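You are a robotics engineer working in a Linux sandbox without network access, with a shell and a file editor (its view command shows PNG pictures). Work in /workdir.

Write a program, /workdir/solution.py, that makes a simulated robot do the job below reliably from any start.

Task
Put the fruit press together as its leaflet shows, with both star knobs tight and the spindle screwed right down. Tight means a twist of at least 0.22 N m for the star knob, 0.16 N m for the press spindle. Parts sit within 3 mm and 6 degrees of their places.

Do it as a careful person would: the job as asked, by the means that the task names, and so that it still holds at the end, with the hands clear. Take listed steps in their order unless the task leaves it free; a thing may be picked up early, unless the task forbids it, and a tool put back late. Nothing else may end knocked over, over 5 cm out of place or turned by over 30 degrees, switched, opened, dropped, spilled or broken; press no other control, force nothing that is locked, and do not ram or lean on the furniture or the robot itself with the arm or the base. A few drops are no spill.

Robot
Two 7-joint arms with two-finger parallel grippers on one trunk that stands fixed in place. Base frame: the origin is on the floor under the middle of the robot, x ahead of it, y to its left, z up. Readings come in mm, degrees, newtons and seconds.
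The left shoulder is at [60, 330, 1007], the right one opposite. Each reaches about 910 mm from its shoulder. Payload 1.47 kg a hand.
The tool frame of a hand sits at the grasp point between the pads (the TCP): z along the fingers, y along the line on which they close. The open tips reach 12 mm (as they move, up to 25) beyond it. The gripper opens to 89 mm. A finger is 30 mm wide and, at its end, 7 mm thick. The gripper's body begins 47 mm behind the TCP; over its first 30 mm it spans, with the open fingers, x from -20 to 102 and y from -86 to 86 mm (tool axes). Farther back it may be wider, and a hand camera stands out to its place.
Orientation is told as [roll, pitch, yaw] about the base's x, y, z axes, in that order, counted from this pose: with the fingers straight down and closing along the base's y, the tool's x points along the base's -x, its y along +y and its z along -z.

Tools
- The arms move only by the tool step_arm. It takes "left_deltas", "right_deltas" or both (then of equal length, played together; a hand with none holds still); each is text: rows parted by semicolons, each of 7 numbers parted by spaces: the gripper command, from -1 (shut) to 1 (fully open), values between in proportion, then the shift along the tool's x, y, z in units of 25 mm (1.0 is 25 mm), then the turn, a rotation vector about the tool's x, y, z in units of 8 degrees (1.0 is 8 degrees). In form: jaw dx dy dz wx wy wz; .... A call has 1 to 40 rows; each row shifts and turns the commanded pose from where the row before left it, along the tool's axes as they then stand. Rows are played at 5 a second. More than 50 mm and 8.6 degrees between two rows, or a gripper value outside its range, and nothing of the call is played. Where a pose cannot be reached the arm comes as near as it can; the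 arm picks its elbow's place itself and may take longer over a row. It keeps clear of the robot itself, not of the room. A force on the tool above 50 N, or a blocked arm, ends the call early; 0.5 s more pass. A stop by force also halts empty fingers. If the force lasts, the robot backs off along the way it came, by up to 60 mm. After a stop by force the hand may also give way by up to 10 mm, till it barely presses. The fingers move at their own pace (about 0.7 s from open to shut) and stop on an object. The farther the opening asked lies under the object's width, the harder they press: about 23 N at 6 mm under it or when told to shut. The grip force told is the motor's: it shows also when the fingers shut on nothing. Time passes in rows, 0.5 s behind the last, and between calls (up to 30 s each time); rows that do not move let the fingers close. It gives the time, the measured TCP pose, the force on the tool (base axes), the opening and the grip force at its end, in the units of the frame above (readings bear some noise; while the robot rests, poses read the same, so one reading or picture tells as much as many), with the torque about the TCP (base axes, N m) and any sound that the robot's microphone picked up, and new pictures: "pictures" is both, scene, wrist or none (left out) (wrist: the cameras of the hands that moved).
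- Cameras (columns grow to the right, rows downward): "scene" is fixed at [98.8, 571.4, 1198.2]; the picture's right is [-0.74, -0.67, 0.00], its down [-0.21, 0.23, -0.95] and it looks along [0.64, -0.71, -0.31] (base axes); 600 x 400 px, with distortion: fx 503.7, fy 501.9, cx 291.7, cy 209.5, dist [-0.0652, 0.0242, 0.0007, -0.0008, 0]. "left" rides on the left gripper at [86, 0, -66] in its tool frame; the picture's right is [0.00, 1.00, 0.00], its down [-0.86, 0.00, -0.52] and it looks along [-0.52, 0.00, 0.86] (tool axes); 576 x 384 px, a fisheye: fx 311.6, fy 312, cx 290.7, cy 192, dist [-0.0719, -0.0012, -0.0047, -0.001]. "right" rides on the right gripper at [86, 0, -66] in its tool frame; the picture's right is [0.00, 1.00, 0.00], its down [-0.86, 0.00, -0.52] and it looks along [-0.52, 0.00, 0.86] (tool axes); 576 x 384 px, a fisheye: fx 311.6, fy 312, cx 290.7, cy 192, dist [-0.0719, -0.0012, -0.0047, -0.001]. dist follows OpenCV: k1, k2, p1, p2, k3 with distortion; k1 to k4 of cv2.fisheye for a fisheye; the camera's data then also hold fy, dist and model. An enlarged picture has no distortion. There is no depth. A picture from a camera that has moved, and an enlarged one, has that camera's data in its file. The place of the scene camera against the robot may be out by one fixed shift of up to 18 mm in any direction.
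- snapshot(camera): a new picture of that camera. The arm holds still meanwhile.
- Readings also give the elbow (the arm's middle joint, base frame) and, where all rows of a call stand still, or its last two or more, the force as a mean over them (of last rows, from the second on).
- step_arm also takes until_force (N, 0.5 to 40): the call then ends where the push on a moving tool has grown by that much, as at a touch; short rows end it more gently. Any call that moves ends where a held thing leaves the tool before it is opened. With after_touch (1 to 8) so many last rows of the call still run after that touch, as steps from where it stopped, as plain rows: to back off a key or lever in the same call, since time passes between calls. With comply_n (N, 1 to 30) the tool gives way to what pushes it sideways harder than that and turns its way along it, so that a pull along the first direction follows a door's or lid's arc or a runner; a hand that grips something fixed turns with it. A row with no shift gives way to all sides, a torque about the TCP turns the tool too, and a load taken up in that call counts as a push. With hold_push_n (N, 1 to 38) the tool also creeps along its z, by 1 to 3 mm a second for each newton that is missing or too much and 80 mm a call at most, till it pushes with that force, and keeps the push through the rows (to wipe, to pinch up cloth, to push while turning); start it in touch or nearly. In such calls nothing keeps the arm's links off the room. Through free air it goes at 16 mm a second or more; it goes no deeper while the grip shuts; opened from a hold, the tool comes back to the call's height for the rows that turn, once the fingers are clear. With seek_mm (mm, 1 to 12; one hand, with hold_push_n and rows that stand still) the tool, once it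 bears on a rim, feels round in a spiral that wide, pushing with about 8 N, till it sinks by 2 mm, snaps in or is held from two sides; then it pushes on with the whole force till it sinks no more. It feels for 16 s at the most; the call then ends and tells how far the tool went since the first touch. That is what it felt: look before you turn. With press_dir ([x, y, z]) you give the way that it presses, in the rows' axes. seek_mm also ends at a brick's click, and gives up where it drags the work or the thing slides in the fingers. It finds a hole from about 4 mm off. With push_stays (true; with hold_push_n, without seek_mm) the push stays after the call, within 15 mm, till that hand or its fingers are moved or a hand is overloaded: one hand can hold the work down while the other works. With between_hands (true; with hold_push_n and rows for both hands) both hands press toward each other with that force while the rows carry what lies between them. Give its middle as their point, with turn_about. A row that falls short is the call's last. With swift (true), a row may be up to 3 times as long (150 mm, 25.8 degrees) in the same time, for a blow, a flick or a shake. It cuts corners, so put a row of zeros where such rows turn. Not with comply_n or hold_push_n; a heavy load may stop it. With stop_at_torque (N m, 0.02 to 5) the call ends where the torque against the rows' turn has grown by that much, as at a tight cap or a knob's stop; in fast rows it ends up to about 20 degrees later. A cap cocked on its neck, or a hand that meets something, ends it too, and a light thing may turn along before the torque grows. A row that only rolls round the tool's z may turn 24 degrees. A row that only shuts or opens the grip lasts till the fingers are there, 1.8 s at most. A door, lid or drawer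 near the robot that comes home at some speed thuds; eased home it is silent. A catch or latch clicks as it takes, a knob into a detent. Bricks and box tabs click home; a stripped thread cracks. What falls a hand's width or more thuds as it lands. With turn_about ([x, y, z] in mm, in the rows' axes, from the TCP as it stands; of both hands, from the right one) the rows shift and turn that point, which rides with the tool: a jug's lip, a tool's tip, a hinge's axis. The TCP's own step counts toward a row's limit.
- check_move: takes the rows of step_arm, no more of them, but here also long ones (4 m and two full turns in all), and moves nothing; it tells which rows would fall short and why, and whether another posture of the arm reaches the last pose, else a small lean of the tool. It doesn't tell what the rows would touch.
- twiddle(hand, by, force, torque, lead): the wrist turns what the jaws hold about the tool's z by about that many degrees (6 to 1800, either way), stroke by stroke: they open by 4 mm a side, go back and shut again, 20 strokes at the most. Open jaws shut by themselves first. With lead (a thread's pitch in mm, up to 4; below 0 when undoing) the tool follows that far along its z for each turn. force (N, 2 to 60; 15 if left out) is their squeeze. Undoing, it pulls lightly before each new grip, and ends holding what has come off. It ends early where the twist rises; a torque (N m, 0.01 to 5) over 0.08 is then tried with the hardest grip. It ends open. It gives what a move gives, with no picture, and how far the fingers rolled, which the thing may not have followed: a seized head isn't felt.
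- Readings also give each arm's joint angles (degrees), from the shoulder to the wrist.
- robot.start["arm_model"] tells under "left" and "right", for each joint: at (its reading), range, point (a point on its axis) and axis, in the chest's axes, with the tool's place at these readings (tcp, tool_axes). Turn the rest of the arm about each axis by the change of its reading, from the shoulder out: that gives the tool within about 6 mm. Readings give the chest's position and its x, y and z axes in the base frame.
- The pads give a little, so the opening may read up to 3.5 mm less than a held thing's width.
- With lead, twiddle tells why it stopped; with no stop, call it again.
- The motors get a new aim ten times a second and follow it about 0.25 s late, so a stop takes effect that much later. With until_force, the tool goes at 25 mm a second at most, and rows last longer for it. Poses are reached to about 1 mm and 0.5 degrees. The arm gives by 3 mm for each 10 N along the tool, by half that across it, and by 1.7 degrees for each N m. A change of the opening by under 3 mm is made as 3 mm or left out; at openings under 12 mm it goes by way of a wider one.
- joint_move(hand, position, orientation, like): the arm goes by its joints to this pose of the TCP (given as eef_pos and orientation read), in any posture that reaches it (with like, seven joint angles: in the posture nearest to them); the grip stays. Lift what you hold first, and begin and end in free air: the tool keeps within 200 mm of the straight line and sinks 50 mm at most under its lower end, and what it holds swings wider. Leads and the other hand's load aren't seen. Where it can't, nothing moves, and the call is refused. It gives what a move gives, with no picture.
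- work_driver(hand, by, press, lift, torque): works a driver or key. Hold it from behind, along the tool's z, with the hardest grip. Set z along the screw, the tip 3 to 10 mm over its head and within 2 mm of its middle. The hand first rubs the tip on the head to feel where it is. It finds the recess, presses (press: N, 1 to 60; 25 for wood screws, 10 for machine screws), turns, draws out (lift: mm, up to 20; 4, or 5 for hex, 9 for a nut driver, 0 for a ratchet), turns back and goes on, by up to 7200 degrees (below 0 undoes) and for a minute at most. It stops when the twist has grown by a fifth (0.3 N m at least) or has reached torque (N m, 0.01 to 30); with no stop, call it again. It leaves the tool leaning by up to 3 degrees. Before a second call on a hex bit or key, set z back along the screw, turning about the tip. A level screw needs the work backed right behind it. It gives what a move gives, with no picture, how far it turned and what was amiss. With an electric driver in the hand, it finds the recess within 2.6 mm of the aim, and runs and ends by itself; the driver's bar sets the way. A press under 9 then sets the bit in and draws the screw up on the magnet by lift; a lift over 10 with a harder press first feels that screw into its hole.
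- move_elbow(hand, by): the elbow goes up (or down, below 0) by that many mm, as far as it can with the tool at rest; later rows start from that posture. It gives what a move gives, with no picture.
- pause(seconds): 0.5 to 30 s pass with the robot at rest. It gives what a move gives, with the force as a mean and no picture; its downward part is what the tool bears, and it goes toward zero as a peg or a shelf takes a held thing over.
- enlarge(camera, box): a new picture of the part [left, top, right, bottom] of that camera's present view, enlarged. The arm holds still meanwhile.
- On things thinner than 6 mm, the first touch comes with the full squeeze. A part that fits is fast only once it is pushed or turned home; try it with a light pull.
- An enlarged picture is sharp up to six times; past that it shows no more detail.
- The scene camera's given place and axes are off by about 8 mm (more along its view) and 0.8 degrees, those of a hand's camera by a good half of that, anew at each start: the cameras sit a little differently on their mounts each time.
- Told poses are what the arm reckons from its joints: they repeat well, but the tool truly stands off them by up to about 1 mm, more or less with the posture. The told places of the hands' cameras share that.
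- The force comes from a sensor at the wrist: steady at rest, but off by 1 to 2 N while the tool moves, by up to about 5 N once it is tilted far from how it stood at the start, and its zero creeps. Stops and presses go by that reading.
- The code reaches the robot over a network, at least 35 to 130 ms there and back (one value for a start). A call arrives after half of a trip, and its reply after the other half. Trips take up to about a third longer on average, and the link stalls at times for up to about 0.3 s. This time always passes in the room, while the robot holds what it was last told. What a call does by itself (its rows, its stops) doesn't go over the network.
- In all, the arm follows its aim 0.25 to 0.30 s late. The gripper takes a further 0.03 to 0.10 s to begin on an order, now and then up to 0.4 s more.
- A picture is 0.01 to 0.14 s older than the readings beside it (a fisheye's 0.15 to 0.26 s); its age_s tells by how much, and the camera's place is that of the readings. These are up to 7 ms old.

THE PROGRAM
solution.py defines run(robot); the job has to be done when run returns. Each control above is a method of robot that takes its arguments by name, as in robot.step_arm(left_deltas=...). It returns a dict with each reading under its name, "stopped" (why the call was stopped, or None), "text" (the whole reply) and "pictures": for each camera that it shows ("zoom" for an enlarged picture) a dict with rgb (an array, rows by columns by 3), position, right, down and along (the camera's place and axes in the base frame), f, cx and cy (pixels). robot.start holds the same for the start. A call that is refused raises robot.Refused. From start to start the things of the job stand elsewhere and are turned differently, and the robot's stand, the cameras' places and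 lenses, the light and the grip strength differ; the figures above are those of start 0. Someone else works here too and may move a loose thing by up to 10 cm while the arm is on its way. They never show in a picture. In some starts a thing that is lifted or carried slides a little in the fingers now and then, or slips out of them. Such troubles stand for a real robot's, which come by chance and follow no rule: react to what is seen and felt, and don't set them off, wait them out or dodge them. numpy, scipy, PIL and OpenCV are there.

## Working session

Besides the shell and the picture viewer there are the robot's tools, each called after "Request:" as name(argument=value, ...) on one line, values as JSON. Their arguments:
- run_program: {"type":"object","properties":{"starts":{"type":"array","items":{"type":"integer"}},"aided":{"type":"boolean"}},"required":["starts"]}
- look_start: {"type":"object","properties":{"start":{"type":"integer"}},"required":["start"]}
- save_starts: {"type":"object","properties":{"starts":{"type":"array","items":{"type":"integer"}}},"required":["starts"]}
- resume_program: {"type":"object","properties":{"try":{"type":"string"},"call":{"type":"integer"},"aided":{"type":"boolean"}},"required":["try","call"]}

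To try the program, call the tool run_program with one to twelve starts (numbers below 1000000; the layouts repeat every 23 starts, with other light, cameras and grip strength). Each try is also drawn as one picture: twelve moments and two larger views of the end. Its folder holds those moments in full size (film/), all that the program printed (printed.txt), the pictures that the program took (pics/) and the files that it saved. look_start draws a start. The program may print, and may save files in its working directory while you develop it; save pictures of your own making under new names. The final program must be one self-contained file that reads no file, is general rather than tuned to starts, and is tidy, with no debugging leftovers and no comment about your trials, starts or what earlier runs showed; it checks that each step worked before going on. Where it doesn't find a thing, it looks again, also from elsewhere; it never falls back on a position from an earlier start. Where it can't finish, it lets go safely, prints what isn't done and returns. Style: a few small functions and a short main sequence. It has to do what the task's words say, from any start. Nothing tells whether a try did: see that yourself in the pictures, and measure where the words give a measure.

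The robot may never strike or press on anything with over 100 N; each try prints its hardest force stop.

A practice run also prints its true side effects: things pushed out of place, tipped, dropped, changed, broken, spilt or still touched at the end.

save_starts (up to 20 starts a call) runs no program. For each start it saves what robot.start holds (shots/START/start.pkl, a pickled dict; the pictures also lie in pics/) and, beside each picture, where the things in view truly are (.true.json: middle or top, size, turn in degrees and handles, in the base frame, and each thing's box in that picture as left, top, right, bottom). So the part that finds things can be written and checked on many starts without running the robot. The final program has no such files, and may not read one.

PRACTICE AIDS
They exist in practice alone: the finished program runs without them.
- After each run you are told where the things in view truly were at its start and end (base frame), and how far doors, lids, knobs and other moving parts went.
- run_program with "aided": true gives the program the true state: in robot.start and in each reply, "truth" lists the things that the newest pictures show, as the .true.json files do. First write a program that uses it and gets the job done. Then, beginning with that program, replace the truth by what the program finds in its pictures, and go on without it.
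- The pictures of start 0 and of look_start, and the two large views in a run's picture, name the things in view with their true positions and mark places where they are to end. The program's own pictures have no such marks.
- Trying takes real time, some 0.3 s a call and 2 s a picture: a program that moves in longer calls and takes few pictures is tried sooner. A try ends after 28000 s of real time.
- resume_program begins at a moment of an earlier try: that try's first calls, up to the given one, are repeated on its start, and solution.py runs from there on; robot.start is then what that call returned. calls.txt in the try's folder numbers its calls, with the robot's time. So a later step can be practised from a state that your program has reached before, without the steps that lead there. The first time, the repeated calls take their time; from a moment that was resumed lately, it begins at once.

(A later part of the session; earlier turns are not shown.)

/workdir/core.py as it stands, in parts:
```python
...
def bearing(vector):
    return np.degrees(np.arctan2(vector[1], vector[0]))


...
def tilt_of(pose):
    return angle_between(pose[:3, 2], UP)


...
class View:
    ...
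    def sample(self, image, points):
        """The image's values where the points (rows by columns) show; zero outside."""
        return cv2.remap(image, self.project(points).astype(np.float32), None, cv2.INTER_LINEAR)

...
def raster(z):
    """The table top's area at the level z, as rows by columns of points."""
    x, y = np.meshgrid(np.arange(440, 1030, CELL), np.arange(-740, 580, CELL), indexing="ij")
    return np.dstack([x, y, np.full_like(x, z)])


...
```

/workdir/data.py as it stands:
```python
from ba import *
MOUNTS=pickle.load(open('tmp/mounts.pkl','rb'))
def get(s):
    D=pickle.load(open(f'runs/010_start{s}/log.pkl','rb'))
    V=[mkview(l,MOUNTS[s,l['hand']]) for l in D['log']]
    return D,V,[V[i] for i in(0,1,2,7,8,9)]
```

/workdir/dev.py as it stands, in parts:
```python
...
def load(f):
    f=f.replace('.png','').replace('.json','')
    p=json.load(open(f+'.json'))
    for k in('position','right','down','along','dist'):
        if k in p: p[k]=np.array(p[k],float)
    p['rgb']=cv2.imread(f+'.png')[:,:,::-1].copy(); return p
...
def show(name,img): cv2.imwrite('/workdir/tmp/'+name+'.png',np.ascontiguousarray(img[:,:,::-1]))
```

```bash
cd /workdir && cat src/2_arm.py src/3_vision.py
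```

```text
# ---------------------------------------------------------------- driving an arm

CAMERA = shift(86, 0, -66) @ turn("y", -31.2) @ turn("z", 90)
DOWNWARD = turn("y", 180)


def line(start, end, stride=40, swing=8.4):
    """Poses in even steps from start (left out) to end."""
    step = step_between(start, end)
    count = int(max(norm(step[:3]) / stride, norm(step[3:]) / swing)) + 1
    return [start @ nudge(step * (i + 1) / count) for i in range(count)]


class Arm:
    """One arm: its readings, the pose last asked of it (aim), its camera and what it holds."""

    def __init__(self, robot, side):
        self.robot, self.side = robot, side
        self.shoulder = np.add(robot.start["chest position"], robot.start["arm_model"][side]["point"][0])
        self.lens = robot.start["pictures"][side]
        self.mount = np.eye(4)
        self.load = self.grip = None
        self.read(robot.start)
        self.aim, self.opening = self.pose, self.width

    def read(self, reply):
        self.pose = shift(*reply[self.side + "_eef_pos"])
        self.pose[:3, :3] = Rotation.from_euler("xyz", reply[self.side + "_orientation"], degrees=True).as_matrix()
        self.pose = self.pose @ DOWNWARD
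        self.width = reply[self.side + "_width"]
        self.force = np.array(reply[self.side + "_wrist_force"])
        self.torque = np.array(reply[self.side + "_wrist_torque"])
        if self.load:
            self.load.pose = self.pose @ inv(self.grip)

    def wrist(self, tools):
        """Where the middle of the wrist lies from the shoulder at these tool poses, and the way from it to the hand."""
        back = tools[..., :3, 3] - 246.8 * tools[..., :3, 2] - self.shoulder
        outward = square_to(tools[..., :3, 2], back)
        return back - 76 * outward, outward

    def strain(self, tools):
        """How awkward these tool poses are: stretched, cramped, with the wrist straight or rolled. Infinite beyond reach."""
        wrist, outward = self.wrist(tools)
        length = norm(wrist, axis=-1, keepdims=True)
        along, fingers = wrist / length, tools[..., :3, 2]
        droop = 12.8 + np.degrees(np.arccos(np.clip((34716 + length ** 2) / (702.4 * length), -1, 1)))
        forearm = along * cos(droop) - square_to(along, UP) * cos(90 - droop)
        under = angle_between(square_to(forearm, fingers), square_to(forearm, -UP)) < 125
        bend, roll = angle_between(forearm, fingers) * np.where(under, 1, -1), angle_between(outward, tools[..., :3, 0])
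        spare = 648.8 - length[..., 0]
        strain = (np.maximum(45 - spare, 0) + np.maximum(spare - 260, 0) / 3 + np.maximum(30 - bend, 0)) / 15 + (roll / 90) ** 2
        return np.where((spare > 6) & (roll < 160) & (fingers[..., 2] < 0.1), strain, np.inf)

    def play(self, poses, **options):
        """Passes through the poses; returns why the arm stopped, or None."""
        jaw = np.clip(self.opening / 44.45 - 1, -1, 1)
        for first in range(0, len(poses), 40):
            batch = [self.aim] + poses[first:first + 40]
            rows = [np.r_[jaw, step_between(a, b) / (25, 25, 25, 8, 8, 8)] for a, b in zip(batch, batch[1:])]
            text = ";".join(" ".join(f"{value:.5f}" for value in row) for row in rows)
            reply = self.robot.step_arm(**{self.side + "_deltas": text}, **options)
            self.read(reply)
            self.aim = self.pose if reply["stopped"] or "hold_push_n" in options else batch[-1]
            if reply["stopped"]:
                return reply["stopped"]
        return None

    def check_aim(self):
        """Takes the reading in free air as a check on the aim."""
        if norm(self.pose[:3, 3] - self.aim[:3, 3]) > 12:
            self.aim = self.pose
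            raise Trouble(f"the {self.side} arm fell short")
        self.aim = self.pose

    def travel(self, poses, **options):
        """Moves through free air."""
        stopped = self.play(poses + poses[-1:], **options)
        if stopped:
            raise Trouble(f"the {self.side} arm was stopped: {stopped}")
        self.check_aim()

    def feel(self, goals, force, stride=8):
        """Goes through the goals until the push has grown by force; true if it touched."""
        poses = [pose for a, b in zip([self.aim] + goals, goals) for pose in line(a, b, stride)]
        if self.play(poses, until_force=force):
            return True
        self.check_aim()
        return False

    def set_opening(self, opening):
        self.opening = opening
        self.play([self.aim])

    def swing_to(self, goal):
        """Goes to goal by the joints, into a posture with the elbow up and the wrist untwisted."""
        angles = Rotation.from_matrix((goal @ inv(DOWNWARD))[:3, :3]).as_euler("xyz", degrees=True)
        self.read(self.robot.joint_move(hand=self.side, position=goal[:3, 3].tolist(), orientation=angles.tolist(),
                                        like=[0, 0, 0, 110, 0, 60, 0]))
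        self.aim = self.pose

    def picture(self, point, radius):
        """An enlarged picture of all within radius of point."""
        x, y, z = moved(inv(self.pose @ CAMERA @ self.mount), point)
        angle = np.arctan2(np.hypot(x, y), z)
        scale = self.lens["f"] * angle * (1 + self.lens["dist"][0] * angle ** 2) / max(np.hypot(x, y), 1e-6)
        size = np.array(self.lens["rgb"].shape[1::-1])
        half = np.clip(self.lens["f"] * np.arctan(radius / norm((x, y, z))), 48, size[1] / 2)
        centre = np.clip((self.lens["cx"] + scale * x, self.lens["cy"] + scale * y), half, size - half)
        reply = self.robot.enlarge(camera=self.side, box=[int(v) for v in (*centre - half, *centre + half)])
        return View(reply["pictures"]["zoom"], self)


# ---------------------------------------------------------------- measuring in pictures

# The middle and spread of brightness, red over green and green over blue, as logarithms relative to the table.
COLOURS = {"table": ((-0.05, 0, 0), (0.35, 0.05, 0.08)), "red": ((-0.9, 0.8, -0.1), (0.6, 0.3, 0.15)),
           "wood": ((-0.65, 0.24, 0.16), (0.45, 0.08, 0.13)), "pale wood": ((-0.25, 0.18, 0.22), (0.4, 0.09, 0.11)),
           "brass": ((-0.3, 0.19, 0.7), (0.5, 0.15, 0.3)), "steel": ((0.1, -0.05, -0.15), (0.6, 0.07, 0.08)),
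           "black": ((-1.9, -0.05, -0.1), (0.9, 0.15, 0.17)), "slate": ((-0.95, 0.04, -0.04), (0.35, 0.07, 0.09)),
           "paper": ((0.35, -0.02, -0.13), (0.3, 0.07, 0.1))}


class View:
    """An enlarged picture from a hand's camera."""

    def __init__(self, picture, arm):
        self.arm, self.rgb = arm, picture["rgb"]
        self.f, self.centre = picture["f"], np.array([picture["cx"], picture["cy"]])
        self.told = shift(*picture["position"])
        self.told[:3, :3] = np.column_stack([picture["right"], picture["down"], picture["along"]])
        self.hand = Thing(hand_shape(round(arm.width)), arm.pose)
        lab = cv2.cvtColor(cv2.GaussianBlur(self.rgb.astype(np.float32) / 255, (0, 0), 0.9), cv2.COLOR_RGB2Lab)
        self.slopes = [cv2.Sobel(lab, -1, *axis, scale=1 / 8) for axis in ((1, 0), (0, 1))]

    @property
    def camera(self):
        return self.told @ self.arm.mount

    def project(self, points):
        local = moved(inv(self.camera), points)
        return self.centre + self.f * local[..., :2] / np.maximum(local[..., 2:], 5)

    def sample(self, image, points):
        """The image's values where the points (rows by columns) show; zero outside."""
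        return cv2.remap(image, self.project(points).astype(np.float32), None, cv2.INTER_LINEAR)

    @cached_property
    def open_part(self):
        """One where the hand does not cover the picture, else zero."""
        mask = np.ones(self.rgb.shape[:2], np.float32)
        for solid in self.hand.shape.solids:
            cv2.fillConvexPoly(mask, cv2.convexHull(self.project(moved(self.hand.pose, solid.corners)).astype(np.int32)), 0)
        return cv2.erode(mask, np.ones((13, 13)))

    @cached_property
    def colours(self):
        """For each named colour, how much each pixel is like it."""
        logs = np.log(cv2.GaussianBlur(self.rgb.astype(np.float32), (0, 0), 0.8) + 4)
        level = raster(self.camera[2, 3] - 450)[::4, ::4]
        pixels = self.sample(logs, level)[self.sample(self.open_part, level) > 0.99]
        pixels = pixels[np.argsort(pixels.sum(axis=1))]
        logs -= np.median(pixels[int(0.45 * len(pixels)):int(0.7 * len(pixels))], axis=0)
        tones = np.dstack([logs.mean(axis=2), logs[..., 0] - logs[..., 1], logs[..., 1] - logs[..., 2]])
        return {name: (self.open_part * np.exp(-0.5 * (((tones - middle) / spread) ** 2).sum(axis=2))).astype(np.float32)
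                for name, (middle, spread) in COLOURS.items()}

    def hidden(self, points, things):
        """Which points are out of the picture, or behind the hand or one of the things."""
        pixels, eye = self.project(points), self.camera[:3, 3]
        hidden = (pixels.min(axis=1) < 4) | (pixels.max(axis=1) > len(self.rgb) - 5)
        rays = (points - eye) / norm(points - eye, axis=1, keepdims=True)
        for thing in [self.hand, *things]:
            near = ~hidden & (norm(np.cross(rays, thing.middle - eye), axis=1) < thing.shape.radius)
            if near.any():
                hidden[near] = thing.hides(points[near], eye)
        return hidden

    def outline(self, thing, others, count=260):
        """Points on the thing's visible outline, their outward normals in the picture, and the visible share."""
        edges = []
        for solid in thing.shape.solids:
            if solid.seen:
                corners = moved(thing.pose, solid.corners)
                loop = corners[cv2.convexHull(self.project(corners).astype(np.float32), returnPoints=False)[:, 0]]
                edges.append(np.stack([loop, np.roll(loop, -1, axis=0)], axis=1))
        edges = np.vstack(edges)
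        along = np.diff(self.project(edges), axis=1)[:, 0]
        length = np.minimum(norm(along, axis=1), 2 * len(self.rgb))
        ends = np.cumsum(length)
        marks = np.arange(1, ends[-1], max(2.5, ends[-1] / 5 / count))
        which = np.searchsorted(ends, marks)
        points = edges[which, 1] + ((ends[which] - marks) / length[which])[:, None] * (edges[which, 0] - edges[which, 1])
        normals = along[which, ::-1] * (1, -1) / norm(along[which], axis=1, keepdims=True)
        own = np.flatnonzero(~thing.hides(points, self.camera[:3, 3]))
        keep = own[~self.hidden(points[own], others)]
        share = len(keep) / max(len(own), 1)
        keep = keep[::len(keep) // count + 1]
        return points[keep], normals[keep], share

    def edge_strength(self, points, normals, offsets):
        """How sharply the colour changes across the outline (0 to 1), at these offsets along its normals."""
        at = (self.project(points)[:, None] + offsets[:, None] * normals[:, None]).astype(np.float32)
        dx, dy = (cv2.remap(slope, at, None, cv2.INTER_CUBIC) for slope in self.slopes)
        nx, ny = normals[:, 0, None, None], normals[:, 1, None, None]
        change = np.maximum(norm(dx * nx + dy * ny, axis=2) - norm(dx * ny - dy * nx, axis=2), 0)
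        return change / (change + 1.5)

    def rates(self, points, normals, frame):
        """How far each outline point moves along its normal for a unit step along and about the frame's axes."""
        pixels = self.project(points)
        steps = (frame @ nudge(step) @ inv(frame) for step in 0.1 * np.eye(6))
        return np.column_stack([10 * ((self.project(moved(step, points)) - pixels) * normals).sum(axis=1) for step in steps])


def best_grid_step(strength_at, rates, spans):
    """The step within the spans that lays an outline on the most edges; the grid's spacing, also in pixels."""
    pixels = spans * np.sqrt((rates ** 2).mean(axis=0))
    blur = 1.0
    while np.prod(2 * (pixels / blur).round() + 1) > 7000:
        blur *= 1.15
    counts = (pixels / blur).round().astype(int)
    steps = np.array(list(itertools.product(*(np.linspace(-s, s, 2 * n + 1) if n else [0] for s, n in zip(spans, counts)))))
    offsets = (steps @ rates.T).round().astype(int)
    reach = np.abs(offsets).max() + 1
    strength = strength_at(np.arange(-reach, reach + 1.0)).astype(np.float32)
    strength = cv2.dilate(strength, np.ones((1, 2 * int(blur / 1.6) + 1)))
    strength = cv2.GaussianBlur(strength, (0, 1), 0.5 * blur, sigmaY=0.1)
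    score = strength[np.arange(len(rates)), offsets + reach].mean(axis=1)
    score -= 0.01 * ((steps / np.maximum(spans, 1e-9)) ** 2).sum(axis=1)
    return steps[score.argmax()], spans / np.maximum(counts, 1), blur


def nearest_edges(strength_at, reach):
    """For each outline point the offset of the likeliest edge within reach, and that edge's strength."""
    offsets = np.arange(-reach - 0.25, reach + 0.5, 0.25)
    strength = strength_at(offsets)
    inner = strength[:, 1:-1]
    peaks = inner * (inner >= strength[:, :-2]) * (inner > strength[:, 2:])
    best = (peaks * np.exp(-0.7 * (offsets[1:-1] / reach) ** 2)).argmax(axis=1)
    return offsets[1:-1][best], peaks[np.arange(len(peaks)), best]


Match = namedtuple("Match", "pose score share weight")


def fit(views, thing, spans, others=(), frame=None):
    """Lays the thing's outline on the pictures' edges, by steps within spans along and about the frame's axes.

    The score tells how much of the visible outline lies on edges, the share how much of the outline is visible,
    and the weight (a matrix) how well each step is known.
    """
    frame = shift(*thing.middle) if frame is None else frame
    others = [other for other in others if other is not thing]
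    spans, total, trial = np.array(spans, float), np.zeros(6), Thing(thing.shape, thing.pose)
    free, search, blur = spans > 0, spans, np.inf
    for reach in (None, None, None, 3.0, 2.0, 2.0):
        if reach is None and blur < 1.6:
            continue
        outlines = [(view, *view.outline(trial, others)) for view in views]
        share = max(outline[3] for outline in outlines)
        outlines = [outline[:3] for outline in outlines if len(outline[1]) >= 12]
        if not outlines:
            return Match(thing.pose, 0.0, 0.0, None)
        rates = np.vstack([view.rates(points, normals, frame @ nudge(total)) for view, points, normals in outlines])

        def strength_at(offsets):
            return np.vstack([view.edge_strength(points, normals, offsets) for view, points, normals in outlines])

        if reach is None:
            step, spacing, blur = best_grid_step(strength_at, rates, search)
            total, search = total + step, np.minimum(1.5 * spacing, spans)
        else:
            offsets, strength = nearest_edges(strength_at, reach)
            step, prior = np.zeros(free.sum()), 4 / spans[free] ** 2
            trust = 20 * len(outlines) / len(rates) / (0.15 + 0.05 * (rates[:, :3] ** 2).sum(axis=1).mean())
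            for _ in range(5):
                misses = offsets - rates[:, free] @ step
                weighted = trust * rates[:, free].T * strength ** 2 / (1 + (misses / 0.9) ** 2)
                weight = weighted @ rates[:, free] + np.diag(prior)
                step = np.linalg.solve(weight, weighted @ offsets - prior * total[free])
            total[free] += step
        trial.pose = frame @ nudge(total) @ inv(frame) @ thing.pose
    return Match(trial.pose, float(np.mean(np.minimum(strength / 0.55, 1) * (np.abs(misses) < 1.4))), share, weight)


# ---------------------------------------------------------------- telling things by their colours

CELL = 2.5


def raster(z):
    """The table top's area at the level z, as rows by columns of points."""
    x, y = np.meshgrid(np.arange(440, 1030, CELL), np.arange(-740, 580, CELL), indexing="ij")
    return np.dstack([x, y, np.full_like(x, z)])


class Overview:
    """Some wide pictures, laid over one another at any level."""

    def __init__(self, views, table):
        self.views, self.table, self.maps = views, table, {}

    def colour_map(self, colour, height):
        if (colour, height) not in self.maps:
            level = raster(self.table + height)
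            like = sum(view.sample(view.colours[colour], level) for view in self.views)
            seen = sum(view.sample(view.open_part, level) for view in self.views)
            self.maps[colour, height] = np.pad((like + 0.03) / (seen + 0.2), 100)
        return self.maps[colour, height]

    def scores(self, shape, pose):
        """How well the shape's marks agree with the pictures, for this pose shifted to each cell."""
        rows, columns = raster(0).shape[:2]
        product = 1
        for colour, points in shape.marks:
            cells = (moved(pose, points) / (CELL, CELL, 3)).round().astype(int) + (100, 100, 0)
            product = product * sum(self.colour_map(colour, 3 * k)[i:i + rows, j:j + columns] for i, j, k in cells) / len(cells)
        return product ** (1 / len(shape.marks))

    def candidates(self, shape, rest, count, around=None):
        """The likeliest poses and their scores, for a shape that rests as given and may be turned any way."""
        period = shape.period if tilt_of(rest) < 1 else 360
        turns = [turn("z", a) @ rest for a in np.arange(0, period, np.clip(600 / shape.radius, 3, 15))]
        scores = np.array([self.scores(shape, pose) for pose in turns])
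        best, level, found = scores.max(axis=0), raster(self.table), []
        if around is not None:
            best[norm(level[..., :2] - around[:2], axis=2) > 170] = 0
        for _ in range(count):
            i, j = np.unravel_index(best.argmax(), best.shape)
            found.append((shift(*level[i, j]) @ turns[scores[:, i, j].argmax()], best[i, j]))
            best[norm(level - level[i, j], axis=2) < 20] = 0
        return found
```

```bash
cd /workdir && cat src/4_plan.py t7.py build.py hooks/collect.py
```

```text
# ---------------------------------------------------------------- planning clear of things

# A goal is a pose reached straight down from hover above it, the last part (entry) in a fit. The thing may be let go
# at one of the gaps above it; swing is the clockwise turn that the hand must be able to make there.
Goal = namedtuple("Goal", "pose hover entry gaps swing", defaults=(0, (0,), 0))
Stance = namedtuple("Stance", "cost pose thing")
Plan = namedtuple("Plan", "cost arm grip take put")
HOVER = 55
PADS = np.r_[np.tile((0, 0.5, 2, 3, 4), 2), np.full(6, 4), 58, 68, 60, 60, 60]


def box_gaps(boxes, points):
    """The distance from each box to the nearest of the points."""
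    outside = np.maximum(np.maximum(boxes[:, :1] - points, points - boxes[:, 1:]), 0)
    return np.sqrt((outside ** 2).sum(axis=2).min(axis=1))


class Bench:
    """The two arms, and what is known of the table and the things on it."""

    def __init__(self, robot):
        self.arms = [Arm(robot, side) for side in ("right", "left")]
        self.table, self.things, self.active = 740.0, [], None

    def all(self, shape, fitted=False):
        return [thing for thing in self.things if thing.shape is shape and thing.fitted == fitted]

    def gap(self, pose, boxes, pads, skip, horizon=15):
        """The least distance, up to horizon, from the padded boxes at this pose to the table and the things."""
        pads, inverse = np.broadcast_to(pads, len(boxes)), inv(pose)
        lowest = moved(pose, boxes.mean(axis=1))[:, 2] - (boxes[:, 1] - boxes[:, 0]) / 2 @ np.abs(pose[2, :3])
        least = min(horizon, (lowest - pads).min() - self.table)
        for thing in self.things:
            near = box_gaps(boxes, moved(inverse, [thing.middle])) - pads < thing.shape.radius + least
            if thing is not skip and least > 0 and near.any():
                points, reach = moved(inverse @ thing.pose, thing.shape.points), (pads[near] + least)[:, None]
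                points = points[((points > (boxes[near, 0] - reach).min(axis=0))
                                 & (points < (boxes[near, 1] + reach).max(axis=0))).all(axis=1)]
                if len(points):
                    least = min(least, (box_gaps(boxes[near], points) - pads[near]).min())
        return least

    def clearance(self, arm, tool, opening, skip=None):
        """How far the hand, the wrist and the forearm keep from everything."""
        wrist = arm.wrist(tool)[0]
        links = moved(inv(tool), arm.shoulder + wrist * (1 - np.array([[0], [80], [160], [240]]) / norm(wrist)))
        balls = np.vstack([(0, 0, -246), links])[:, None].repeat(2, axis=1)
        return self.gap(tool, np.vstack([hand_boxes(round(opening)), balls]), PADS, skip)

    def is_clear(self, arm, corners, opening, load, grip):
        """Whether the arm can go through the corners; only the first and last leg may pass close to things."""
        legs = [[a] + line(a, b, 14, 6) for a, b in zip(corners, corners[1:])]
        if not np.isfinite(arm.strain(np.array([pose for leg in legs for pose in leg[1:]])[2:-2])).all():
            return False
        poses = [pose for leg in legs[1:-1] for pose in leg]
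        return all(self.clearance(arm, pose, opening, load) > 9
                   and (not load or self.gap(pose @ inv(grip), load.shape.boxes, 0, load) > 9)
                   for pose in poses[1::3] + poses[2::3] + poses[::3])

    def route(self, arm, start, end, opening, load=None, grip=None):
        """The corners of a short clear way that rises from start and sinks to end, or None."""
        ways = [[start, start, end, end]]
        for level in max(start[2, 3], end[2, 3]) + np.array([0, 25, 50, 80, 115, 150, 190]):
            a, b = (raised(pose, level - pose[2, 3]) for pose in (start, end))
            front_a, front_b = (shift(min(600 - pose[0, 3], 0)) @ pose for pose in (a, b))
            between = (front_a[:3, 3] + front_b[:3, 3]) / 2
            easy = shift(*between) @ pointing(bearing(between - arm.shoulder), 20)
            ways += [[start, a, *vias, b, end] for vias in ([], [front_a], [front_b], [front_a, front_b], [easy],
                                                           [front_a, easy, front_b])]
        ways.sort(key=lambda way: sum(len(line(a, b, 10, 2.1)) + 4 for a, b in zip(way, way[1:])))
        return next((way for way in ways if self.is_clear(arm, way, opening, load, grip)), None)

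    def move(self, arm, end, opening=None):
        """Takes the arm and its load to the tool pose end, once the other arm is out of the way."""
        if self.active not in (None, arm):
            self.park(self.active)
        self.active = arm
        opening = arm.width if arm.load else max(arm.opening, opening)
        way = self.route(arm, arm.aim, end, opening, arm.load, arm.grip)
        if not way:
            raise Trouble(f"no clear way for the {arm.side} arm")
        poses = []
        for a, b in zip(way, way[1:]):
            if norm(step_between(a, b)) > 0.01:
                poses += line(a, b) + [b]
        arm.travel(poses[:-1] or [end])

    def park(self, arm):
        self.move(arm, shift(620, np.sign(arm.shoulder[1]) * 540, self.table + 340) @ pointing(0, 25), arm.opening)
        self.active = None

    def stances(self, arm, grip, options, hover, swing=0):
        """Those of the (cost, pose of the thing, thing) options that the arm reaches with this grip, easiest first."""
        poses = np.array([option.pose for option in options])
        tools = [poses @ grip.pose, shift(z=hover) @ poses @ grip.pose, poses @ turn("z", -swing) @ grip.pose]
        costs = arm.strain(np.array(tools)).max(axis=0) + [option.cost for option in options]
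        return [options[i]._replace(cost=costs[i]) for i in np.argsort(costs) if np.isfinite(costs[i])]

    def best_clear(self, arm, grip, stances, swing=0):
        """The best of the stances in which the hand has room, both open and shut; tight ones cost more."""
        best = Stance(np.inf, None, None)
        for stance in stances:
            if stance.cost >= best.cost:
                break
            room = 15
            for angle in np.arange(0, swing + 1, 20):
                tool = stance.pose @ turn("z", -angle) @ grip.pose
                for opening in (grip.opening, grip.width):
                    room = min(room, self.clearance(arm, tool, opening, stance.thing)) if room > 1.5 else room
            if room > 1.5 and stance.cost + 4 / room < best.cost:
                best = stance._replace(cost=stance.cost + 4 / room)
        return best

    def plan(self, things, goal, arms=None, grips=None):
        """The easiest way to take one of the things and to put it down at the goal with the same grip, or None."""
        shape, options, plans = things[0].shape, [], []
        takes = [Stance(0, thing.pose @ spin, thing) for thing in things for spin in shape.spins]
        puts = [Stance(gap / 4, raised(goal.pose, gap) @ spin, things[0] if len(things) == 1 else None)
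                for gap in goal.gaps for spin in shape.spins]
        for arm, grip in itertools.product(self.arms, GRIPS[shape]):
            ends = self.stances(arm, grip, takes, HOVER), self.stances(arm, grip, puts, goal.hover, goal.swing)
            if all(ends):
                cost = grip.cost + (arm is not self.active)
                options.append((cost + ends[0][0].cost + ends[1][0].cost, cost, arm, grip, *ends))
        for bound, cost, arm, grip, takes, puts in sorted(options, key=lambda option: option[0]):
            if plans and bound > plans[-1].cost:
                break
            put = self.best_clear(arm, grip, puts, goal.swing)
            take = self.best_clear(arm, grip, takes) if put.pose is not None else put
            cost += take.cost + put.cost
            if cost < (plans[-1].cost if plans else np.inf) and self.route(
                    arm, raised(take.pose @ grip.pose, HOVER), raised(put.pose @ grip.pose, goal.hover),
                    grip.width, take.thing, grip.pose):
                plans.append(Plan(cost, arm, grip, take, put))
        return plans[-1] if plans else None
from data import *
import sys
Wd=pickle.load(open('tmp/worlds.pkl','rb'))
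SH=dict(base=BASE,rack=RACK,leaflet=LEAFLET,hoop=HOOP,plate=PLATE,beam=BEAM,sleeve=SLEEVE,knob=KNOB,spindle=SPINDLE,stand=STAND,stave=STAVE)
class R: pass
def mk(s,dy=0):
    r=R(); r.start=pickle.load(open(f'shots/{s}/start.pkl','rb')); b=Bench(r)
    b.things=[Thing(SH[k.rstrip('0123456789')],shift(y=dy)@p) for k,p in Wd[s].items()]; return b
def desc(b,p):
    g=p.grip; t=p.take.pose@g.pose; u=p.put.pose@g.pose; lean=180-tilt_of(g.pose); tip=moved(g.pose,(-15,0,finger_reach(g.width)))
    return '%s w%2d lean%2d corner(%4.0f %3.0f %3.0f) take(%4.0f %4.0f h%4.0f c%.1f gap%.1f) put(h%4.0f c%.1f gap%.1f z%.0f) total %.1f'%(p.arm.side[0],g.width,round(lean),*tip,*p.take.pose[:2,3],wrapped(heading_of(t)),p.take.cost,b.clearance(p.arm,t,g.opening,p.take.thing),wrapped(heading_of(u)),p.put.cost,b.clearance(p.arm,u,g.opening,p.take.thing),p.put.pose[2,3],p.cost)
def do(b,name,things,goal):
    t=time.time(); p=b.plan(things,goal)
    if name[0] not in '-19' or name in('-30','-60','180') or not p: print(name.ljust(6),desc(b,p) if p else 'NONE','%.1fs'%(time.time()-t))
    th=p.take.thing if p else things[0]; th.pose=goal.pose; th.fitted=True
    if p: b.active=p.arm
if __name__=='__main__':
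  order=[0,30,-30,60,-60,90,-90,120,-120,150,-150,180]
  for s,dy in((0,0),(4,50),(3,0),(5,0)):
    b=mk(s,dy); B=b.all(BASE)[0].pose; print('start',s,B[:3,3])
    for a in order: do(b,str(a),b.all(STAVE),Goal(B@turn('z',a)@shift(60,0,27)@turn('z',90),112,19,(0,5,9,14)))
    do(b,'hoop',b.all(HOOP),Goal(B@shift(z=113),40,14,(0,5,9)))
    do(b,'plate',b.all(PLATE),Goal(B@shift(z=46),105,85))
    for y in(118,-118): do(b,'sleeve',b.all(SLEEVE),Goal(B@shift(0,y,100),106,92))
    do(b,'beam',b.all(BEAM),Goal(B@shift(z=160)@turn('z',90),46,32))
    for y in(118,-118): do(b,'knob',b.all(KNOB),Goal(B@shift(0,y,191),18,0,(0,),60))
    do(b,'spind',b.all(SPINDLE),Goal(B@shift(z=152),52,36,(0,),60))
import sys,glob
src=''.join(open(f).read() for f in sorted(glob.glob('/workdir/src/*.py')))
open('/workdir/core.py','w').write(src)
for h in sys.argv[1:]:
    src+='\n\n'+open(f'/workdir/hooks/{h}.py').read()
open('/workdir/solution.py','w').write(src)
import pickle, time
LOG=[]
class Spy:
    def __init__(s,r): s.r=r; s.start=r.start; s.Refused=r.Refused; s.last=r.start
    def __getattr__(s,n):
        def f(**k):
            r=getattr(s.r,n)(**k)
            if 'left_eef_pos' in r: s.last=r
            if n=='enlarge': LOG.append(dict(hand=k['camera'],pic=r['pictures']['zoom'],read={a:b for a,b in s.last.items() if a not in('pictures','truth')},truth=r.get('truth')))
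            return r
        return f
def spare(arm,tool):
    back=tool[:3,3]-246.8*tool[:3,2]-arm.shoulder
    h=back@tool[:3,2]; rho=np.sqrt(back@back-h*h)
    return 648.8-np.hypot(rho-76,h)
def run(robot):
    t0=time.time()
    truth=robot.start['truth']
    robot=Spy(robot)
    ys=[t['centre'][1] for t in truth if t['name']=='basket stave']
    yc=round((min(ys)-210)/50)*50
    print('yc',yc,len(ys))
    arms={s:Arm(robot,s) for s in('left','right')}
    for s,ys in(('right',(-560,-340,-120)),('left',(540,320,100))):
        a=arms[s]; a.opening=0
        for i,y in enumerate(ys):
            g=shift(660,y,1080)@pointing(0,31.2)
            if i==0:
                a.swing_to(g); a.travel([a.aim])
            else: a.travel(line(a.aim,g))
            a.picture(moved(a.pose@CAMERA,(0,0,440)),1000)
        c=np.array([725.,yc,780]); az=bearing(c-a.shoulder)
        for dh,lean in((0,12),(60,40),(0,62),(-60,40)):
            for off in range(0,200,10):
                R=pointing(az+dh,lean); cam=R@CAMERA
                p=c-330*cam[:3,2]-cam[:3,3]-off*np.array([np.cos(np.radians(az)),np.sin(np.radians(az)),0])
                g=shift(*p)@R
                if spare(a,g)>15: break
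            print(s,dh,lean,off,p.round())
            if dh==60:
                rows=';'.join(' '.join('%.4f'%v for v in np.r_[-1,step_between(x,y)/(25,25,25,8,8,8)]) for x,y in((a.aim,g),(g,shift(x=300)@g)))
                t1=time.time(); r=robot.check_move(**{s+'_deltas':rows}); print(r,time.time()-t1)
            try: a.travel(line(a.aim,g))
            except Trouble as e: print(e)
            a.picture(c+(0,0,20),200)
        a.travel(line(a.aim,shift(400,450*(1 if s=='left' else -1),1080)@pointing(0,31)))
        print(robot.last['text'])
    pickle.dump(dict(log=LOG,yc=yc,truth=truth,start={k:v for k,v in robot.start.items()}),open('log.pkl','wb'))
    print('real',time.time()-t0,t0)
```

View /workdir/start0/pics/000_scene.png

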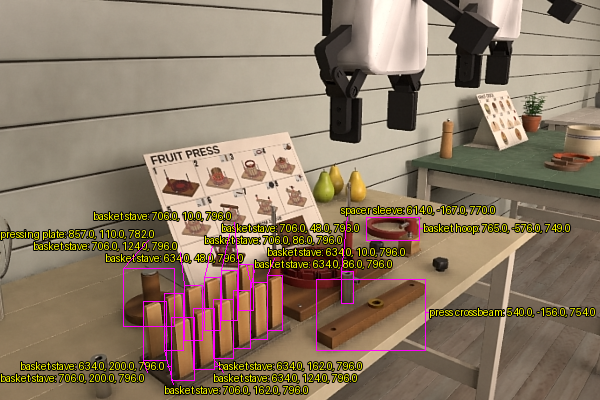

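```bash
cd /workdir && cat t6.py data.py dev.py t8.py; cat ba.py | head -80; nproc; free -g; ls runs; ls runs/010_start0
```

```text
from data import *
LY=shift(z=14)@turn('y',90)@turn('z',90)@shift(z=-67)
for s in(0,1,3,4,5,6):
    D,V,sv=get(s); o=Overview(sv,740); print('start',s,D['yc'])
    for sh,rest,n in((BASE,np.eye(4),1),(RACK,np.eye(4),1),(LEAFLET,np.eye(4),1),(HOOP,np.eye(4),1),(PLATE,np.eye(4),1),(BEAM,np.eye(4),1),(SLEEVE,np.eye(4),2),(KNOB,np.eye(4),2),(STAND,np.eye(4),1),(SPINDLE,LY,1),(SPINDLE,shift(z=4),1)):
        t=time.time(); c=o.candidates(sh,rest,n+1); out=[]
        for p,sc in c:
            m=fit(sv,Thing(sh,p),[5,5,0,0,0,0 if sh.period==15 else 36 if sh is KNOB else 8]); out.append('(%4.0f %4.0f %4.0f) %.2f e%.2f'%(*m.pose[:2,3],bearing(m.pose[:,0]),sc,m.score))
        print('  ',sh.name[:8].ljust(8),' | '.join(out),'%.1fs'%(time.time()-t))
from ba import *
MOUNTS=pickle.load(open('tmp/mounts.pkl','rb'))
def get(s):
    D=pickle.load(open(f'runs/010_start{s}/log.pkl','rb'))
    V=[mkview(l,MOUNTS[s,l['hand']]) for l in D['log']]
    return D,V,[V[i] for i in(0,1,2,7,8,9)]
import json,cv2,numpy as np
np.set_printoptions(precision=2,suppress=True,linewidth=200)
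def load(f):
    f=f.replace('.png','').replace('.json','')
    p=json.load(open(f+'.json'))
    for k in('position','right','down','along','dist'):
        if k in p: p[k]=np.array(p[k],float)
    p['rgb']=cv2.imread(f+'.png')[:,:,::-1].copy(); return p
def ray(p,u):
    x=(u[0]-p['cx'])/p['f']; y=(u[1]-p['cy'])/p.get('fy',p['f'])
    if p.get('model')=='fisheye':
        x,y=cv2.fisheye.undistortPoints(np.array([[[x,y]]]),np.eye(3),p['dist'])[0,0]
    d=p['right']*x+p['down']*y+p['along']; return d/np.linalg.norm(d)
def onz(p,u,z):
    d=ray(p,u); return p['position']+d*(z-p['position'][2])/d[2]
def tri(obs):
    A=np.zeros((3,3));b=np.zeros(3)
    for p,u in obs:
        d=ray(p,u);M=np.eye(3)-np.outer(d,d);A+=M;b+=M@p['position']
    return np.linalg.solve(A,b)
import pickle
from scipy.spatial.transform import Rotation as Rot
from scipy.optimize import least_squares
from base0 import project, ori2R, lean
def corrected(p,c):
    q=dict(p); A=np.stack([p['right'],p['down'],p['along']],1)
    q['position']=p['position']+A@c[:3]; A=A@Rot.from_rotvec(np.radians(c[3:6])).as_matrix()
    q['right'],q['down'],q['along']=A.T; return q
def ortho(p,x0,x1,y0,y1,z,s):
    X,Y=np.meshgrid(np.arange(x1,x0,-1/s),np.arange(y1,y0,-1/s),indexing='ij')
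    u=project(p,np.stack([X.ravel(),Y.ravel(),np.full(X.size,z)],1)).reshape(*X.shape,2).astype(np.float32)
    return cv2.remap(p['rgb'],u[...,0],u[...,1],cv2.INTER_CUBIC)
def show(name,img): cv2.imwrite('/workdir/tmp/'+name+'.png',np.ascontiguousarray(img[:,:,::-1]))
from t7 import *
b=mk(0); B=b.all(BASE)[0].pose
k=[t for t in b.all(KNOB) if t.pose[0,3]>700][0]; arm=b.arms[0]
for g in GRIPS[KNOB]:
    for s in b.stances(arm,g,[Stance(0,k.pose@sp,k) for sp in KNOB.spins],55):
        t=s.pose@g.pose; print(round(180-tilt_of(t)),round(wrapped(heading_of(t))),round(s.cost,1),round(b.clearance(arm,t,46,k),1),round(b.clearance(arm,t,33,k),1))
for g in GRIPS[KNOB]:
    G=B@shift(0,-118,191)
    for s in b.stances(arm,g,[Stance(0,G@sp,k) for sp in KNOB.spins],18,60):
        t=s.pose@g.pose; print('put',round(180-tilt_of(t)),round(wrapped(heading_of(t))),round(s.cost,1),round(b.clearance(arm,t,46,k),1))
print(b.plan([k],Goal(G,18,0,(0,),60)))
"""offline: fits shape dimensions, thing poses and camera mounts to many views"""
from core import *
import pickle, dev, time, scipy.sparse as sp, scipy.sparse.linalg as spl
from cal2 import tile
class FA: pass
def mkview(l,mount=None):
    a=FA(); a.side=l['hand']; a.load=None; Arm.read(a,l['read']); a.mount=np.eye(4) if mount is None else mount; return View(l['pic'],a)
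def draw(v,things,others=(),box=None,scale=1):
    im=np.ascontiguousarray(cv2.resize((255*(v.rgb/255.)**.75).astype(np.uint8),None,fx=scale,fy=scale,interpolation=cv2.INTER_CUBIC))
    for t in things:
        P,N,s=v.outline(t,[o for o in others if o is not t],count=120)
        for u in (v.project(P)+.5)*scale-.5: cv2.circle(im,(int(u[0]*16),int(u[1]*16)),14,(0,255,0),-1,cv2.LINE_AA,4)
    return im
def crop(v,things,others=(),size=400,margin=1.15):
    u=np.vstack([v.project(moved(t.pose,t.shape.points)) for t in things]); c=(u.min(0)+u.max(0))/2; h=min(np.ptp(u,axis=0).max()/2*margin+4,288)
    s=size/2/h; im=draw(v,things,others,scale=s); c=c*s
    return cv2.warpAffine(im,np.array([[1,0,round(size/2-c[0])],[0,1,round(size/2-c[1])]],float),(size,size))
def tagged(v,thing,others,step=3.):
    """outline points as (solid, i, j, t)"""
    out=[]
    for k,s in enumerate(thing.shape.solids):
        if not s.seen: continue
        C=moved(thing.pose,s.corners); U=v.project(C); idx=cv2.convexHull(U.astype(np.float32),returnPoints=False)[:,0]
        acc=0
        for i,j in zip(idx,np.roll(idx,-1)):
            d=U[j]-U[i]; L=norm(d)
            if L<1e-6 or L>3000: continue
            for m in np.arange(-acc%step,L,step): out.append((k,i,j,m/L,d[1]/L,-d[0]/L))
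            acc+=L
    out=np.array(out); P=pts(thing.shape,out); W=moved(thing.pose,P)
    ok=~v.hidden(W,[thing,*others])
    return out[ok]
def pts(shape,tags):
    off=np.cumsum([0]+[len(s.corners) for s in shape.solids]); C=np.vstack([s.corners for s in shape.solids])
    k=off[tags[:,0].astype(int)]; a=C[k+tags[:,1].astype(int)]; b=C[k+tags[:,2].astype(int)]
    return a+tags[:,3:4]*(b-a)
def bundle(make,dims,obs,poses,pose_sig,mounts,mount_sig,view_sig=(.6,.6,.6,.06,.06,.06),dim_sig=3.,rounds=(3,2,2,1.5,1.5),verbose=True):
    """obs: list of (view, posekey, mountkey, others)"""
    names=list(dims); th=np.array([dims[n] for n in names],float); th0=th.copy(); n=len(th)
    pk=list(poses); mk=list(mounts); X=np.zeros(6*(len(pk)+len(mk)+len(obs)))
    sig=np.r_[np.full(n,dim_sig),np.tile(pose_sig,len(pk)),np.tile(mount_sig,len(mk)),np.tile(view_sig,len(obs))]+1e-6
    def state(i):
        v,p,m,_=obs[i]; a=6*pk.index(p); b=6*(len(pk)+mk.index(m)); c=6*(len(pk)+len(mk)+i); return a,b,c
    for reach in rounds:
        shape=make(**dict(zip(names,th))); shapes=[make(**dict(zip(names,th+.1*e))) for e in np.eye(n)]
        rows=[];rhs=[];W=[]
        for i,(v,p,m,others) in enumerate(obs):
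            a,b,c=state(i); T=poses[p]@nudge(X[a:a+6]); v.arm.mount=mounts[m]@nudge(X[b:b+6])@nudge(X[c:c+6])
            tags=tagged(v,Thing(shape,T),others)
            if len(tags)<10: continue
            N=tags[:,4:6]; Lp=pts(shape,tags); P=moved(T,Lp); u=v.project(P)
            off,st=nearest_edges(lambda o:v.edge_strength(P,N,o),reach)
            J=np.zeros((len(P),len(sig)))
            for k in range(n): J[:,k]=10*((v.project(moved(T,pts(shapes[k],tags)))-u)*N).sum(1)
            J[:,n+a:n+a+6]=v.rates(P,N,T); Jc=-v.rates(P,N,v.camera); J[:,n+b:n+b+6]=Jc; J[:,n+c:n+c+6]=Jc
            rows.append(sp.csr_matrix(J)); rhs.append(off); W.append(st**2)
        J=sp.vstack(rows); r=np.concatenate(rhs); W=np.concatenate(W); cur=np.r_[th-th0,X]; d=np.zeros(len(sig))
        for _ in range(6):
            w=W/(1+((r-J@d)/.7)**2)
            H=(J.T@J.multiply(w[:,None])).toarray()+np.diag(1/sig**2); d=np.linalg.solve(H,J.T@(w*r)-cur/sig**2)
        th+=d[:n]; X+=d[n:]
        if verbose: print(reach,'med',np.median(abs(r-J@d)).round(2),'inl',(abs(r-J@d)<1).mean().round(2))
    sd=np.sqrt(np.diag(np.linalg.inv(H)))
    if verbose: print({k:f'{t:.2f}±{s:.2f}' for k,t,s in zip(names,th,sd)})
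    for i,(v,p,m,_) in enumerate(obs):
        a,b,c=state(i); v.arm.mount=mounts[m]@nudge(X[b:b+6])@nudge(X[c:c+6])
    return (make(**dict(zip(names,th))),{p:poses[p]@nudge(X[6*i:6*i+6]) for i,p in enumerate(pk)},
            {m:mounts[m]@nudge(X[6*(len(pk)+i):][:6]) for i,m in enumerate(mk)},X[6*(len(pk)+len(mk)):].reshape(-1,6))
2
               total        used        free      shared  buff/cache   available
Mem:               3           0           3           0           0           3
Swap:              0           0           0
002_start2
003_start2
004_start2
005_start2
006_start2
007_start2
008_start2
009_start2
010_start0
010_start1
010_start3
010_start4
010_start5
010_start6
calls.txt
film
film.png
log.pkl
pics
printed.txt
solution.py
```

```bash
cd /workdir && python build.py && time python t7.py 2>&1 | tail -70; python - <<'E'
import pickle,numpy as np
from core import *
W=pickle.load(open('tmp/worlds.pkl','rb'))
for s,w in W.items():
    print(s,' '.join('%s(%.0f,%.0f,%.0f|%.0f t%.0f)'%(k,*p[:3,3],bearing(p[:,0]),tilt_of(p)) for k,p in w.items() if not k.startswith('stave')))
E
```

```text
start 0 [ 725.9 -200.4  740. ]
0      r w24 lean45 corner(  -0  -3  88) take( 706  124 h  -0 c1.9 gap2.6) put(h  -0 c1.7 gap15.0 z767) total 8.7 0.3s
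30     NONE 0.1s
-30    r w10 lean20 corner( -15   0  78) take( 634   10 h  90 c0.9 gap12.6) put(h  60 c3.2 gap3.8 z767) total 4.6 0.6s
60     r w10 lean20 corner( -10   0  89) take( 634   86 h  90 c1.0 gap8.3) put(h -30 c3.6 gap4.8 z772) total 7.9 1.0s
-60    r w10 lean10 corner( -17   0  78) take( 634   48 h  90 c0.7 gap15.0) put(h  30 c2.2 gap3.8 z767) total 4.1 0.5s
180    r w24 lean35 corner(  -0  -3  88) take( 706  162 h  -0 c2.8 gap15.0) put(h  -0 c6.1 gap3.3 z781) total 13.3 0.2s
hoop   r w16 lean35 corner(  -4 -63   5) take( 766 -576 h  12 c1.2 gap4.8) put(h  45 c4.7 gap7.0 z862) total 6.4 1.4s
plate  l w32 lean40 corner(  -8   0  63) take( 858  110 h   7 c1.2 gap15.0) put(h -45 c2.5 gap8.9 z786) total 6.5 0.8s
sleeve l w22 lean30 corner( -12   0  32) take( 704  294 h  45 c0.7 gap15.0) put(h -30 c0.9 gap14.3 z840) total 1.8 0.2s
sleeve r w22 lean30 corner( -12   0  32) take( 615 -168 h -30 c1.0 gap9.2) put(h -30 c0.8 gap14.3 z840) total 2.9 0.4s
beam   r w36 lean30 corner( -11   0   4) take( 541 -157 h  87 c2.0 gap5.2) put(h  90 c2.0 gap15.0 z900) total 4.2 0.2s
knob   r w33 lean30 corner(  11  -0   5) take( 546 -424 h-100 c2.2 gap5.6) put(h  36 c0.6 gap14.7 z931) total 3.0 0.7s
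knob   r w33 lean10 corner(  15  -0   5) take( 715 -422 h   5 c0.9 gap6.1) put(h  36 c0.4 gap15.0 z931) total 2.5 0.5s
spind  r w28 lean30 corner( -12   0  54) take( 653 -471 h -78 c1.0 gap15.0) put(h  -0 c1.0 gap15.0 z892) total 2.1 0.2s
start 4 [724.81  -0.7  740.  ]
0      r w24 lean45 corner(  -0  -3  88) take( 634  210 h  -0 c2.0 gap2.6) put(h  -0 c0.9 gap15.0 z767) total 8.0 0.3s
30     l w10 lean30 corner( -13   0  89) take( 634  400 h -90 c1.6 gap14.6) put(h -60 c5.2 gap4.3 z776) total 10.2 1.0s
-30    NONE 0.2s
60     l w10 lean20 corner( -10   0  89) take( 706  210 h -90 c1.2 gap11.7) put(h -30 c3.5 gap4.8 z772) total 8.0 1.1s
-60    NONE 0.1s
180    l w10 lean30 corner(  -8   0  89) take( 706  248 h -90 c1.3 gap15.0) put(h -90 c2.0 gap3.7 z767) total 6.2 0.9s
hoop   r w16 lean35 corner(  -4 -63   5) take( 758 -282 h  45 c1.4 gap4.8) put(h  45 c4.6 gap7.0 z862) total 7.4 1.6s
plate  l w32 lean50 corner(  -4   0  63) take( 942  284 h   7 c3.6 gap15.0) put(h  15 c1.5 gap3.8 z786) total 8.6 0.7s
sleeve l w22 lean30 corner( -12   0  32) take( 838  205 h -30 c0.5 gap15.0) put(h -45 c0.7 gap14.3 z840) total 1.4 0.2s
sleeve l w22 lean40 corner(  -9   0  32) take( 540  437 h -60 c1.3 gap15.0) put(h -60 c0.9 gap14.9 z840) total 3.1 0.1s
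beam   l w36 lean40 corner(  -8   0   4) take( 568   66 h -94 c2.2 gap4.9) put(h -90 c2.4 gap15.0 z900) total 5.4 0.1s
knob   l w33 lean20 corner( -13   0   5) take( 546 -252 h -68 c0.9 gap5.9) put(h  -0 c0.5 gap14.9 z931) total 2.0 0.3s
knob   r w33 lean30 corner( -11   0   5) take( 598 -157 h -14 c1.9 gap5.5) put(h  72 c0.7 gap14.7 z931) total 3.8 0.3s
spind  l w28 lean60 corner(  -1   0  54) take( 651 -270 h -90 c4.1 gap3.4) put(h  -0 c0.7 gap15.0 z892) total 7.9 0.1s
start 3 [ 725.71 -150.14  740.  ]
0      r w24 lean45 corner(  -0  -3  88) take( 706   98 h  -0 c1.9 gap2.6) put(h  -0 c1.5 gap15.0 z767) total 8.5 0.1s
30     r w24 lean25 corner(  -0  -3  88) take( 706   60 h  -0 c0.6 gap15.0) put(h  30 c6.2 gap1.8 z781) total 9.9 0.1s
-30    r w10 lean20 corner( -15   0  78) take( 634   60 h  90 c0.8 gap12.6) put(h  60 c3.3 gap3.8 z767) total 4.7 0.4s
60     r w10 lean20 corner( -10   0  89) take( 634   98 h  90 c1.1 gap8.3) put(h -30 c4.8 gap4.8 z772) total 9.2 0.7s
-60    r w10 lean20 corner( -10   0  84) take( 634  136 h  90 c2.3 gap7.9) put(h  30 c3.5 gap4.0 z776) total 8.1 0.8s
180    l w10 lean40 corner(  -1   0  89) take( 706  174 h -90 c1.2 gap15.0) put(h -90 c3.2 gap4.8 z767) total 8.4 1.1s
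hoop   r w16 lean35 corner(  -4 -63   5) take( 808 -453 h -54 c1.3 gap4.8) put(h  45 c4.6 gap7.0 z862) total 7.4 1.4s
plate  l w32 lean30 corner( -11   0  55) take( 824  154 h -38 c0.4 gap15.0) put(h -30 c3.0 gap6.0 z786) total 4.5 0.7s
sleeve l w22 lean30 corner( -12   0  32) take( 528   59 h -90 c1.0 gap15.0) put(h -45 c0.6 gap14.3 z840) total 1.7 0.2s
sleeve r w22 lean30 corner( -12   0  32) take( 571  295 h  45 c0.8 gap15.0) put(h -30 c0.8 gap14.3 z840) total 2.8 0.2s
beam   r w36 lean30 corner( -11   0   4) take( 550 -123 h 111 c2.4 gap5.2) put(h  90 c2.0 gap15.0 z900) total 4.5 0.3s
knob   r w33 lean30 corner( -11   0   5) take( 578 -483 h  40 c1.6 gap5.6) put(h  72 c0.7 gap14.7 z931) total 2.4 0.3s
knob   r w33 lean30 corner(  11  -0   5) take( 522 -379 h -99 c2.3 gap5.6) put(h  36 c0.5 gap15.0 z931) total 2.9 0.4s
spind  NONE 0.1s
start 5 [ 724.95 -200.25  740.  ]
0      r w24 lean45 corner(  -0  -3  88) take( 706  124 h  -0 c1.9 gap2.6) put(h  -0 c1.7 gap15.0 z767) total 8.7 0.3s
30     NONE 0.1s
-30    r w10 lean20 corner( -15   0  78) take( 634   10 h  90 c0.9 gap12.6) put(h  60 c3.1 gap3.8 z767) total 4.5 0.7s
60     r w10 lean20 corner( -10   0  89) take( 634   86 h  90 c1.0 gap8.3) put(h -30 c3.6 gap4.8 z772) total 7.8 1.1s
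-60    r w10 lean10 corner( -17   0  78) take( 634   48 h  90 c0.7 gap15.0) put(h  30 c2.1 gap3.8 z767) total 4.0 0.6s
180    r w24 lean35 corner(  -0  -3  88) take( 706  162 h  -0 c2.8 gap15.0) put(h  -0 c6.1 gap3.3 z781) total 13.3 0.2s
hoop   r w16 lean35 corner(  -4 -63   5) take( 814 -455 h  12 c1.4 gap4.8) put(h  45 c4.7 gap7.0 z862) total 6.6 1.6s
plate  r w32 lean20 corner( -13   0  55) take( 559  158 h  59 c0.3 gap15.0) put(h  15 c0.4 gap9.6 z786) total 1.3 0.6s
sleeve r w22 lean30 corner( -12   0  32) take( 769   -0 h -15 c1.4 gap9.1) put(h  45 c0.7 gap14.2 z840) total 2.3 0.3s
sleeve r w22 lean50 corner(  -5   0  32) take( 681  276 h  60 c3.1 gap15.0) put(h -30 c0.9 gap14.7 z840) total 5.4 0.5s
beam   r w36 lean30 corner( -11   0   4) take( 563 -265 h  90 c2.3 gap5.2) put(h  90 c2.0 gap15.0 z900) total 4.4 0.2s
knob   r w33 lean30 corner(  11  -0   5) take( 557 -566 h -65 c1.9 gap5.6) put(h  36 c0.6 gap14.7 z931) total 2.6 0.4s
knob   r w33 lean30 corner(  11  -0   5) take( 507 -324 h -98 c2.5 gap5.6) put(h  36 c0.5 gap15.0 z931) total 3.1 0.4s
spind  NONE 0.1s
0 base(726,-200,740|-0 t0) rack(669,105,740|90 t0) leaflet(856,-201,740|-3 t0) hoop(766,-576,740|12 t0) plate(858,110,740|7 t0) beam(541,-157,740|87 t0) sleeve0(704,294,740|0 t0) sleeve1(615,-168,740|0 t0) knob0(715,-422,740|41 t0) knob1(546,-424,740|80 t0) spindle(653,-471,744|102 t0) stand(652,-470,740|90 t0)
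1 base(726,-101,740|-0 t0) rack(675,204,740|90 t0) leaflet(940,-190,740|-2 t0) hoop(804,-350,740|12 t0) plate(909,212,740|7 t0) beam(563,-52,740|85 t0) sleeve0(600,395,740|0 t0) sleeve1(505,-32,740|0 t0) knob0(576,-324,740|-24 t0) knob1(570,-400,740|28 t0) spindle(651,-371,744|84 t0) stand(652,-370,740|90 t0)
3 base(726,-150,740|-0 t0) rack(667,155,740|90 t0) leaflet(938,-101,740|-4 t0) hoop(808,-453,740|6 t0) plate(824,154,740|7 t0) beam(550,-123,740|111 t0) sleeve0(571,295,740|0 t0) sleeve1(528,59,740|0 t0) knob0(578,-483,740|40 t0) knob1(522,-379,740|9 t0) spindle(593,-427,754|141 t90) stand(652,-420,740|90 t0)
4 base(725,-51,740|-0 t0) rack(670,255,740|90 t0) leaflet(886,-156,740|0 t0) hoop(758,-332,740|0 t0) plate(942,234,740|7 t0) beam(568,16,740|86 t0) sleeve0(838,155,740|0 t0) sleeve1(540,387,740|0 t0) knob0(546,-302,740|76 t0) knob1(598,-207,740|58 t0) spindle(651,-320,744|90 t0) stand(652,-320,740|90 t0)
5 base(725,-200,740|-0 t0) rack(669,105,740|90 t0) leaflet(935,-197,740|-3 t0) hoop(814,-455,740|12 t0) plate(559,158,740|14 t0) beam(563,-265,740|90 t0) sleeve0(681,276,740|0 t0) sleeve1(769,-0,740|0 t0) knob0(557,-566,740|-29 t0) knob1(507,-324,740|10 t0) spindle(695,-603,754|-99 t90) stand(652,-470,740|90 t0)
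6 base(725,-101,740|-0 t0) rack(668,205,740|90 t0) leaflet(946,-136,740|-4 t0) hoop(826,-374,740|12 t0) plate(842,191,740|7 t0) beam(581,-89,740|91 t0) sleeve0(558,253,740|0 t0) sleeve1(505,-33,740|0 t0) knob0(574,-300,740|18 t0) knob1(571,-406,740|73 t0) spindle(607,-461,754|-1 t90) stand(652,-370,740|90 t0)
real	0m39.859s
user	0m39.746s
sys	0m0.283s
```

```bash
cd /workdir && python - <<'E'
from data import *
ims=[]
for s in (0,3,5):
    D,V,sv=get(s)
    level=raster(745)
    acc=sum(v.sample(v.rgb.astype(np.float32),level)*v.sample(v.open_part,level)[...,None] for v in sv); n=sum(v.sample(v.open_part,level) for v in sv)
    im=(acc/(n[...,None]+1e-3)).clip(0,255).astype(np.uint8)[::-1,::-1]
    ims.append(cv2.resize(im,None,fx=1.6,fy=1.6))
dev.show('ov',np.vstack(ims))
E
```

```text
(no output)
```

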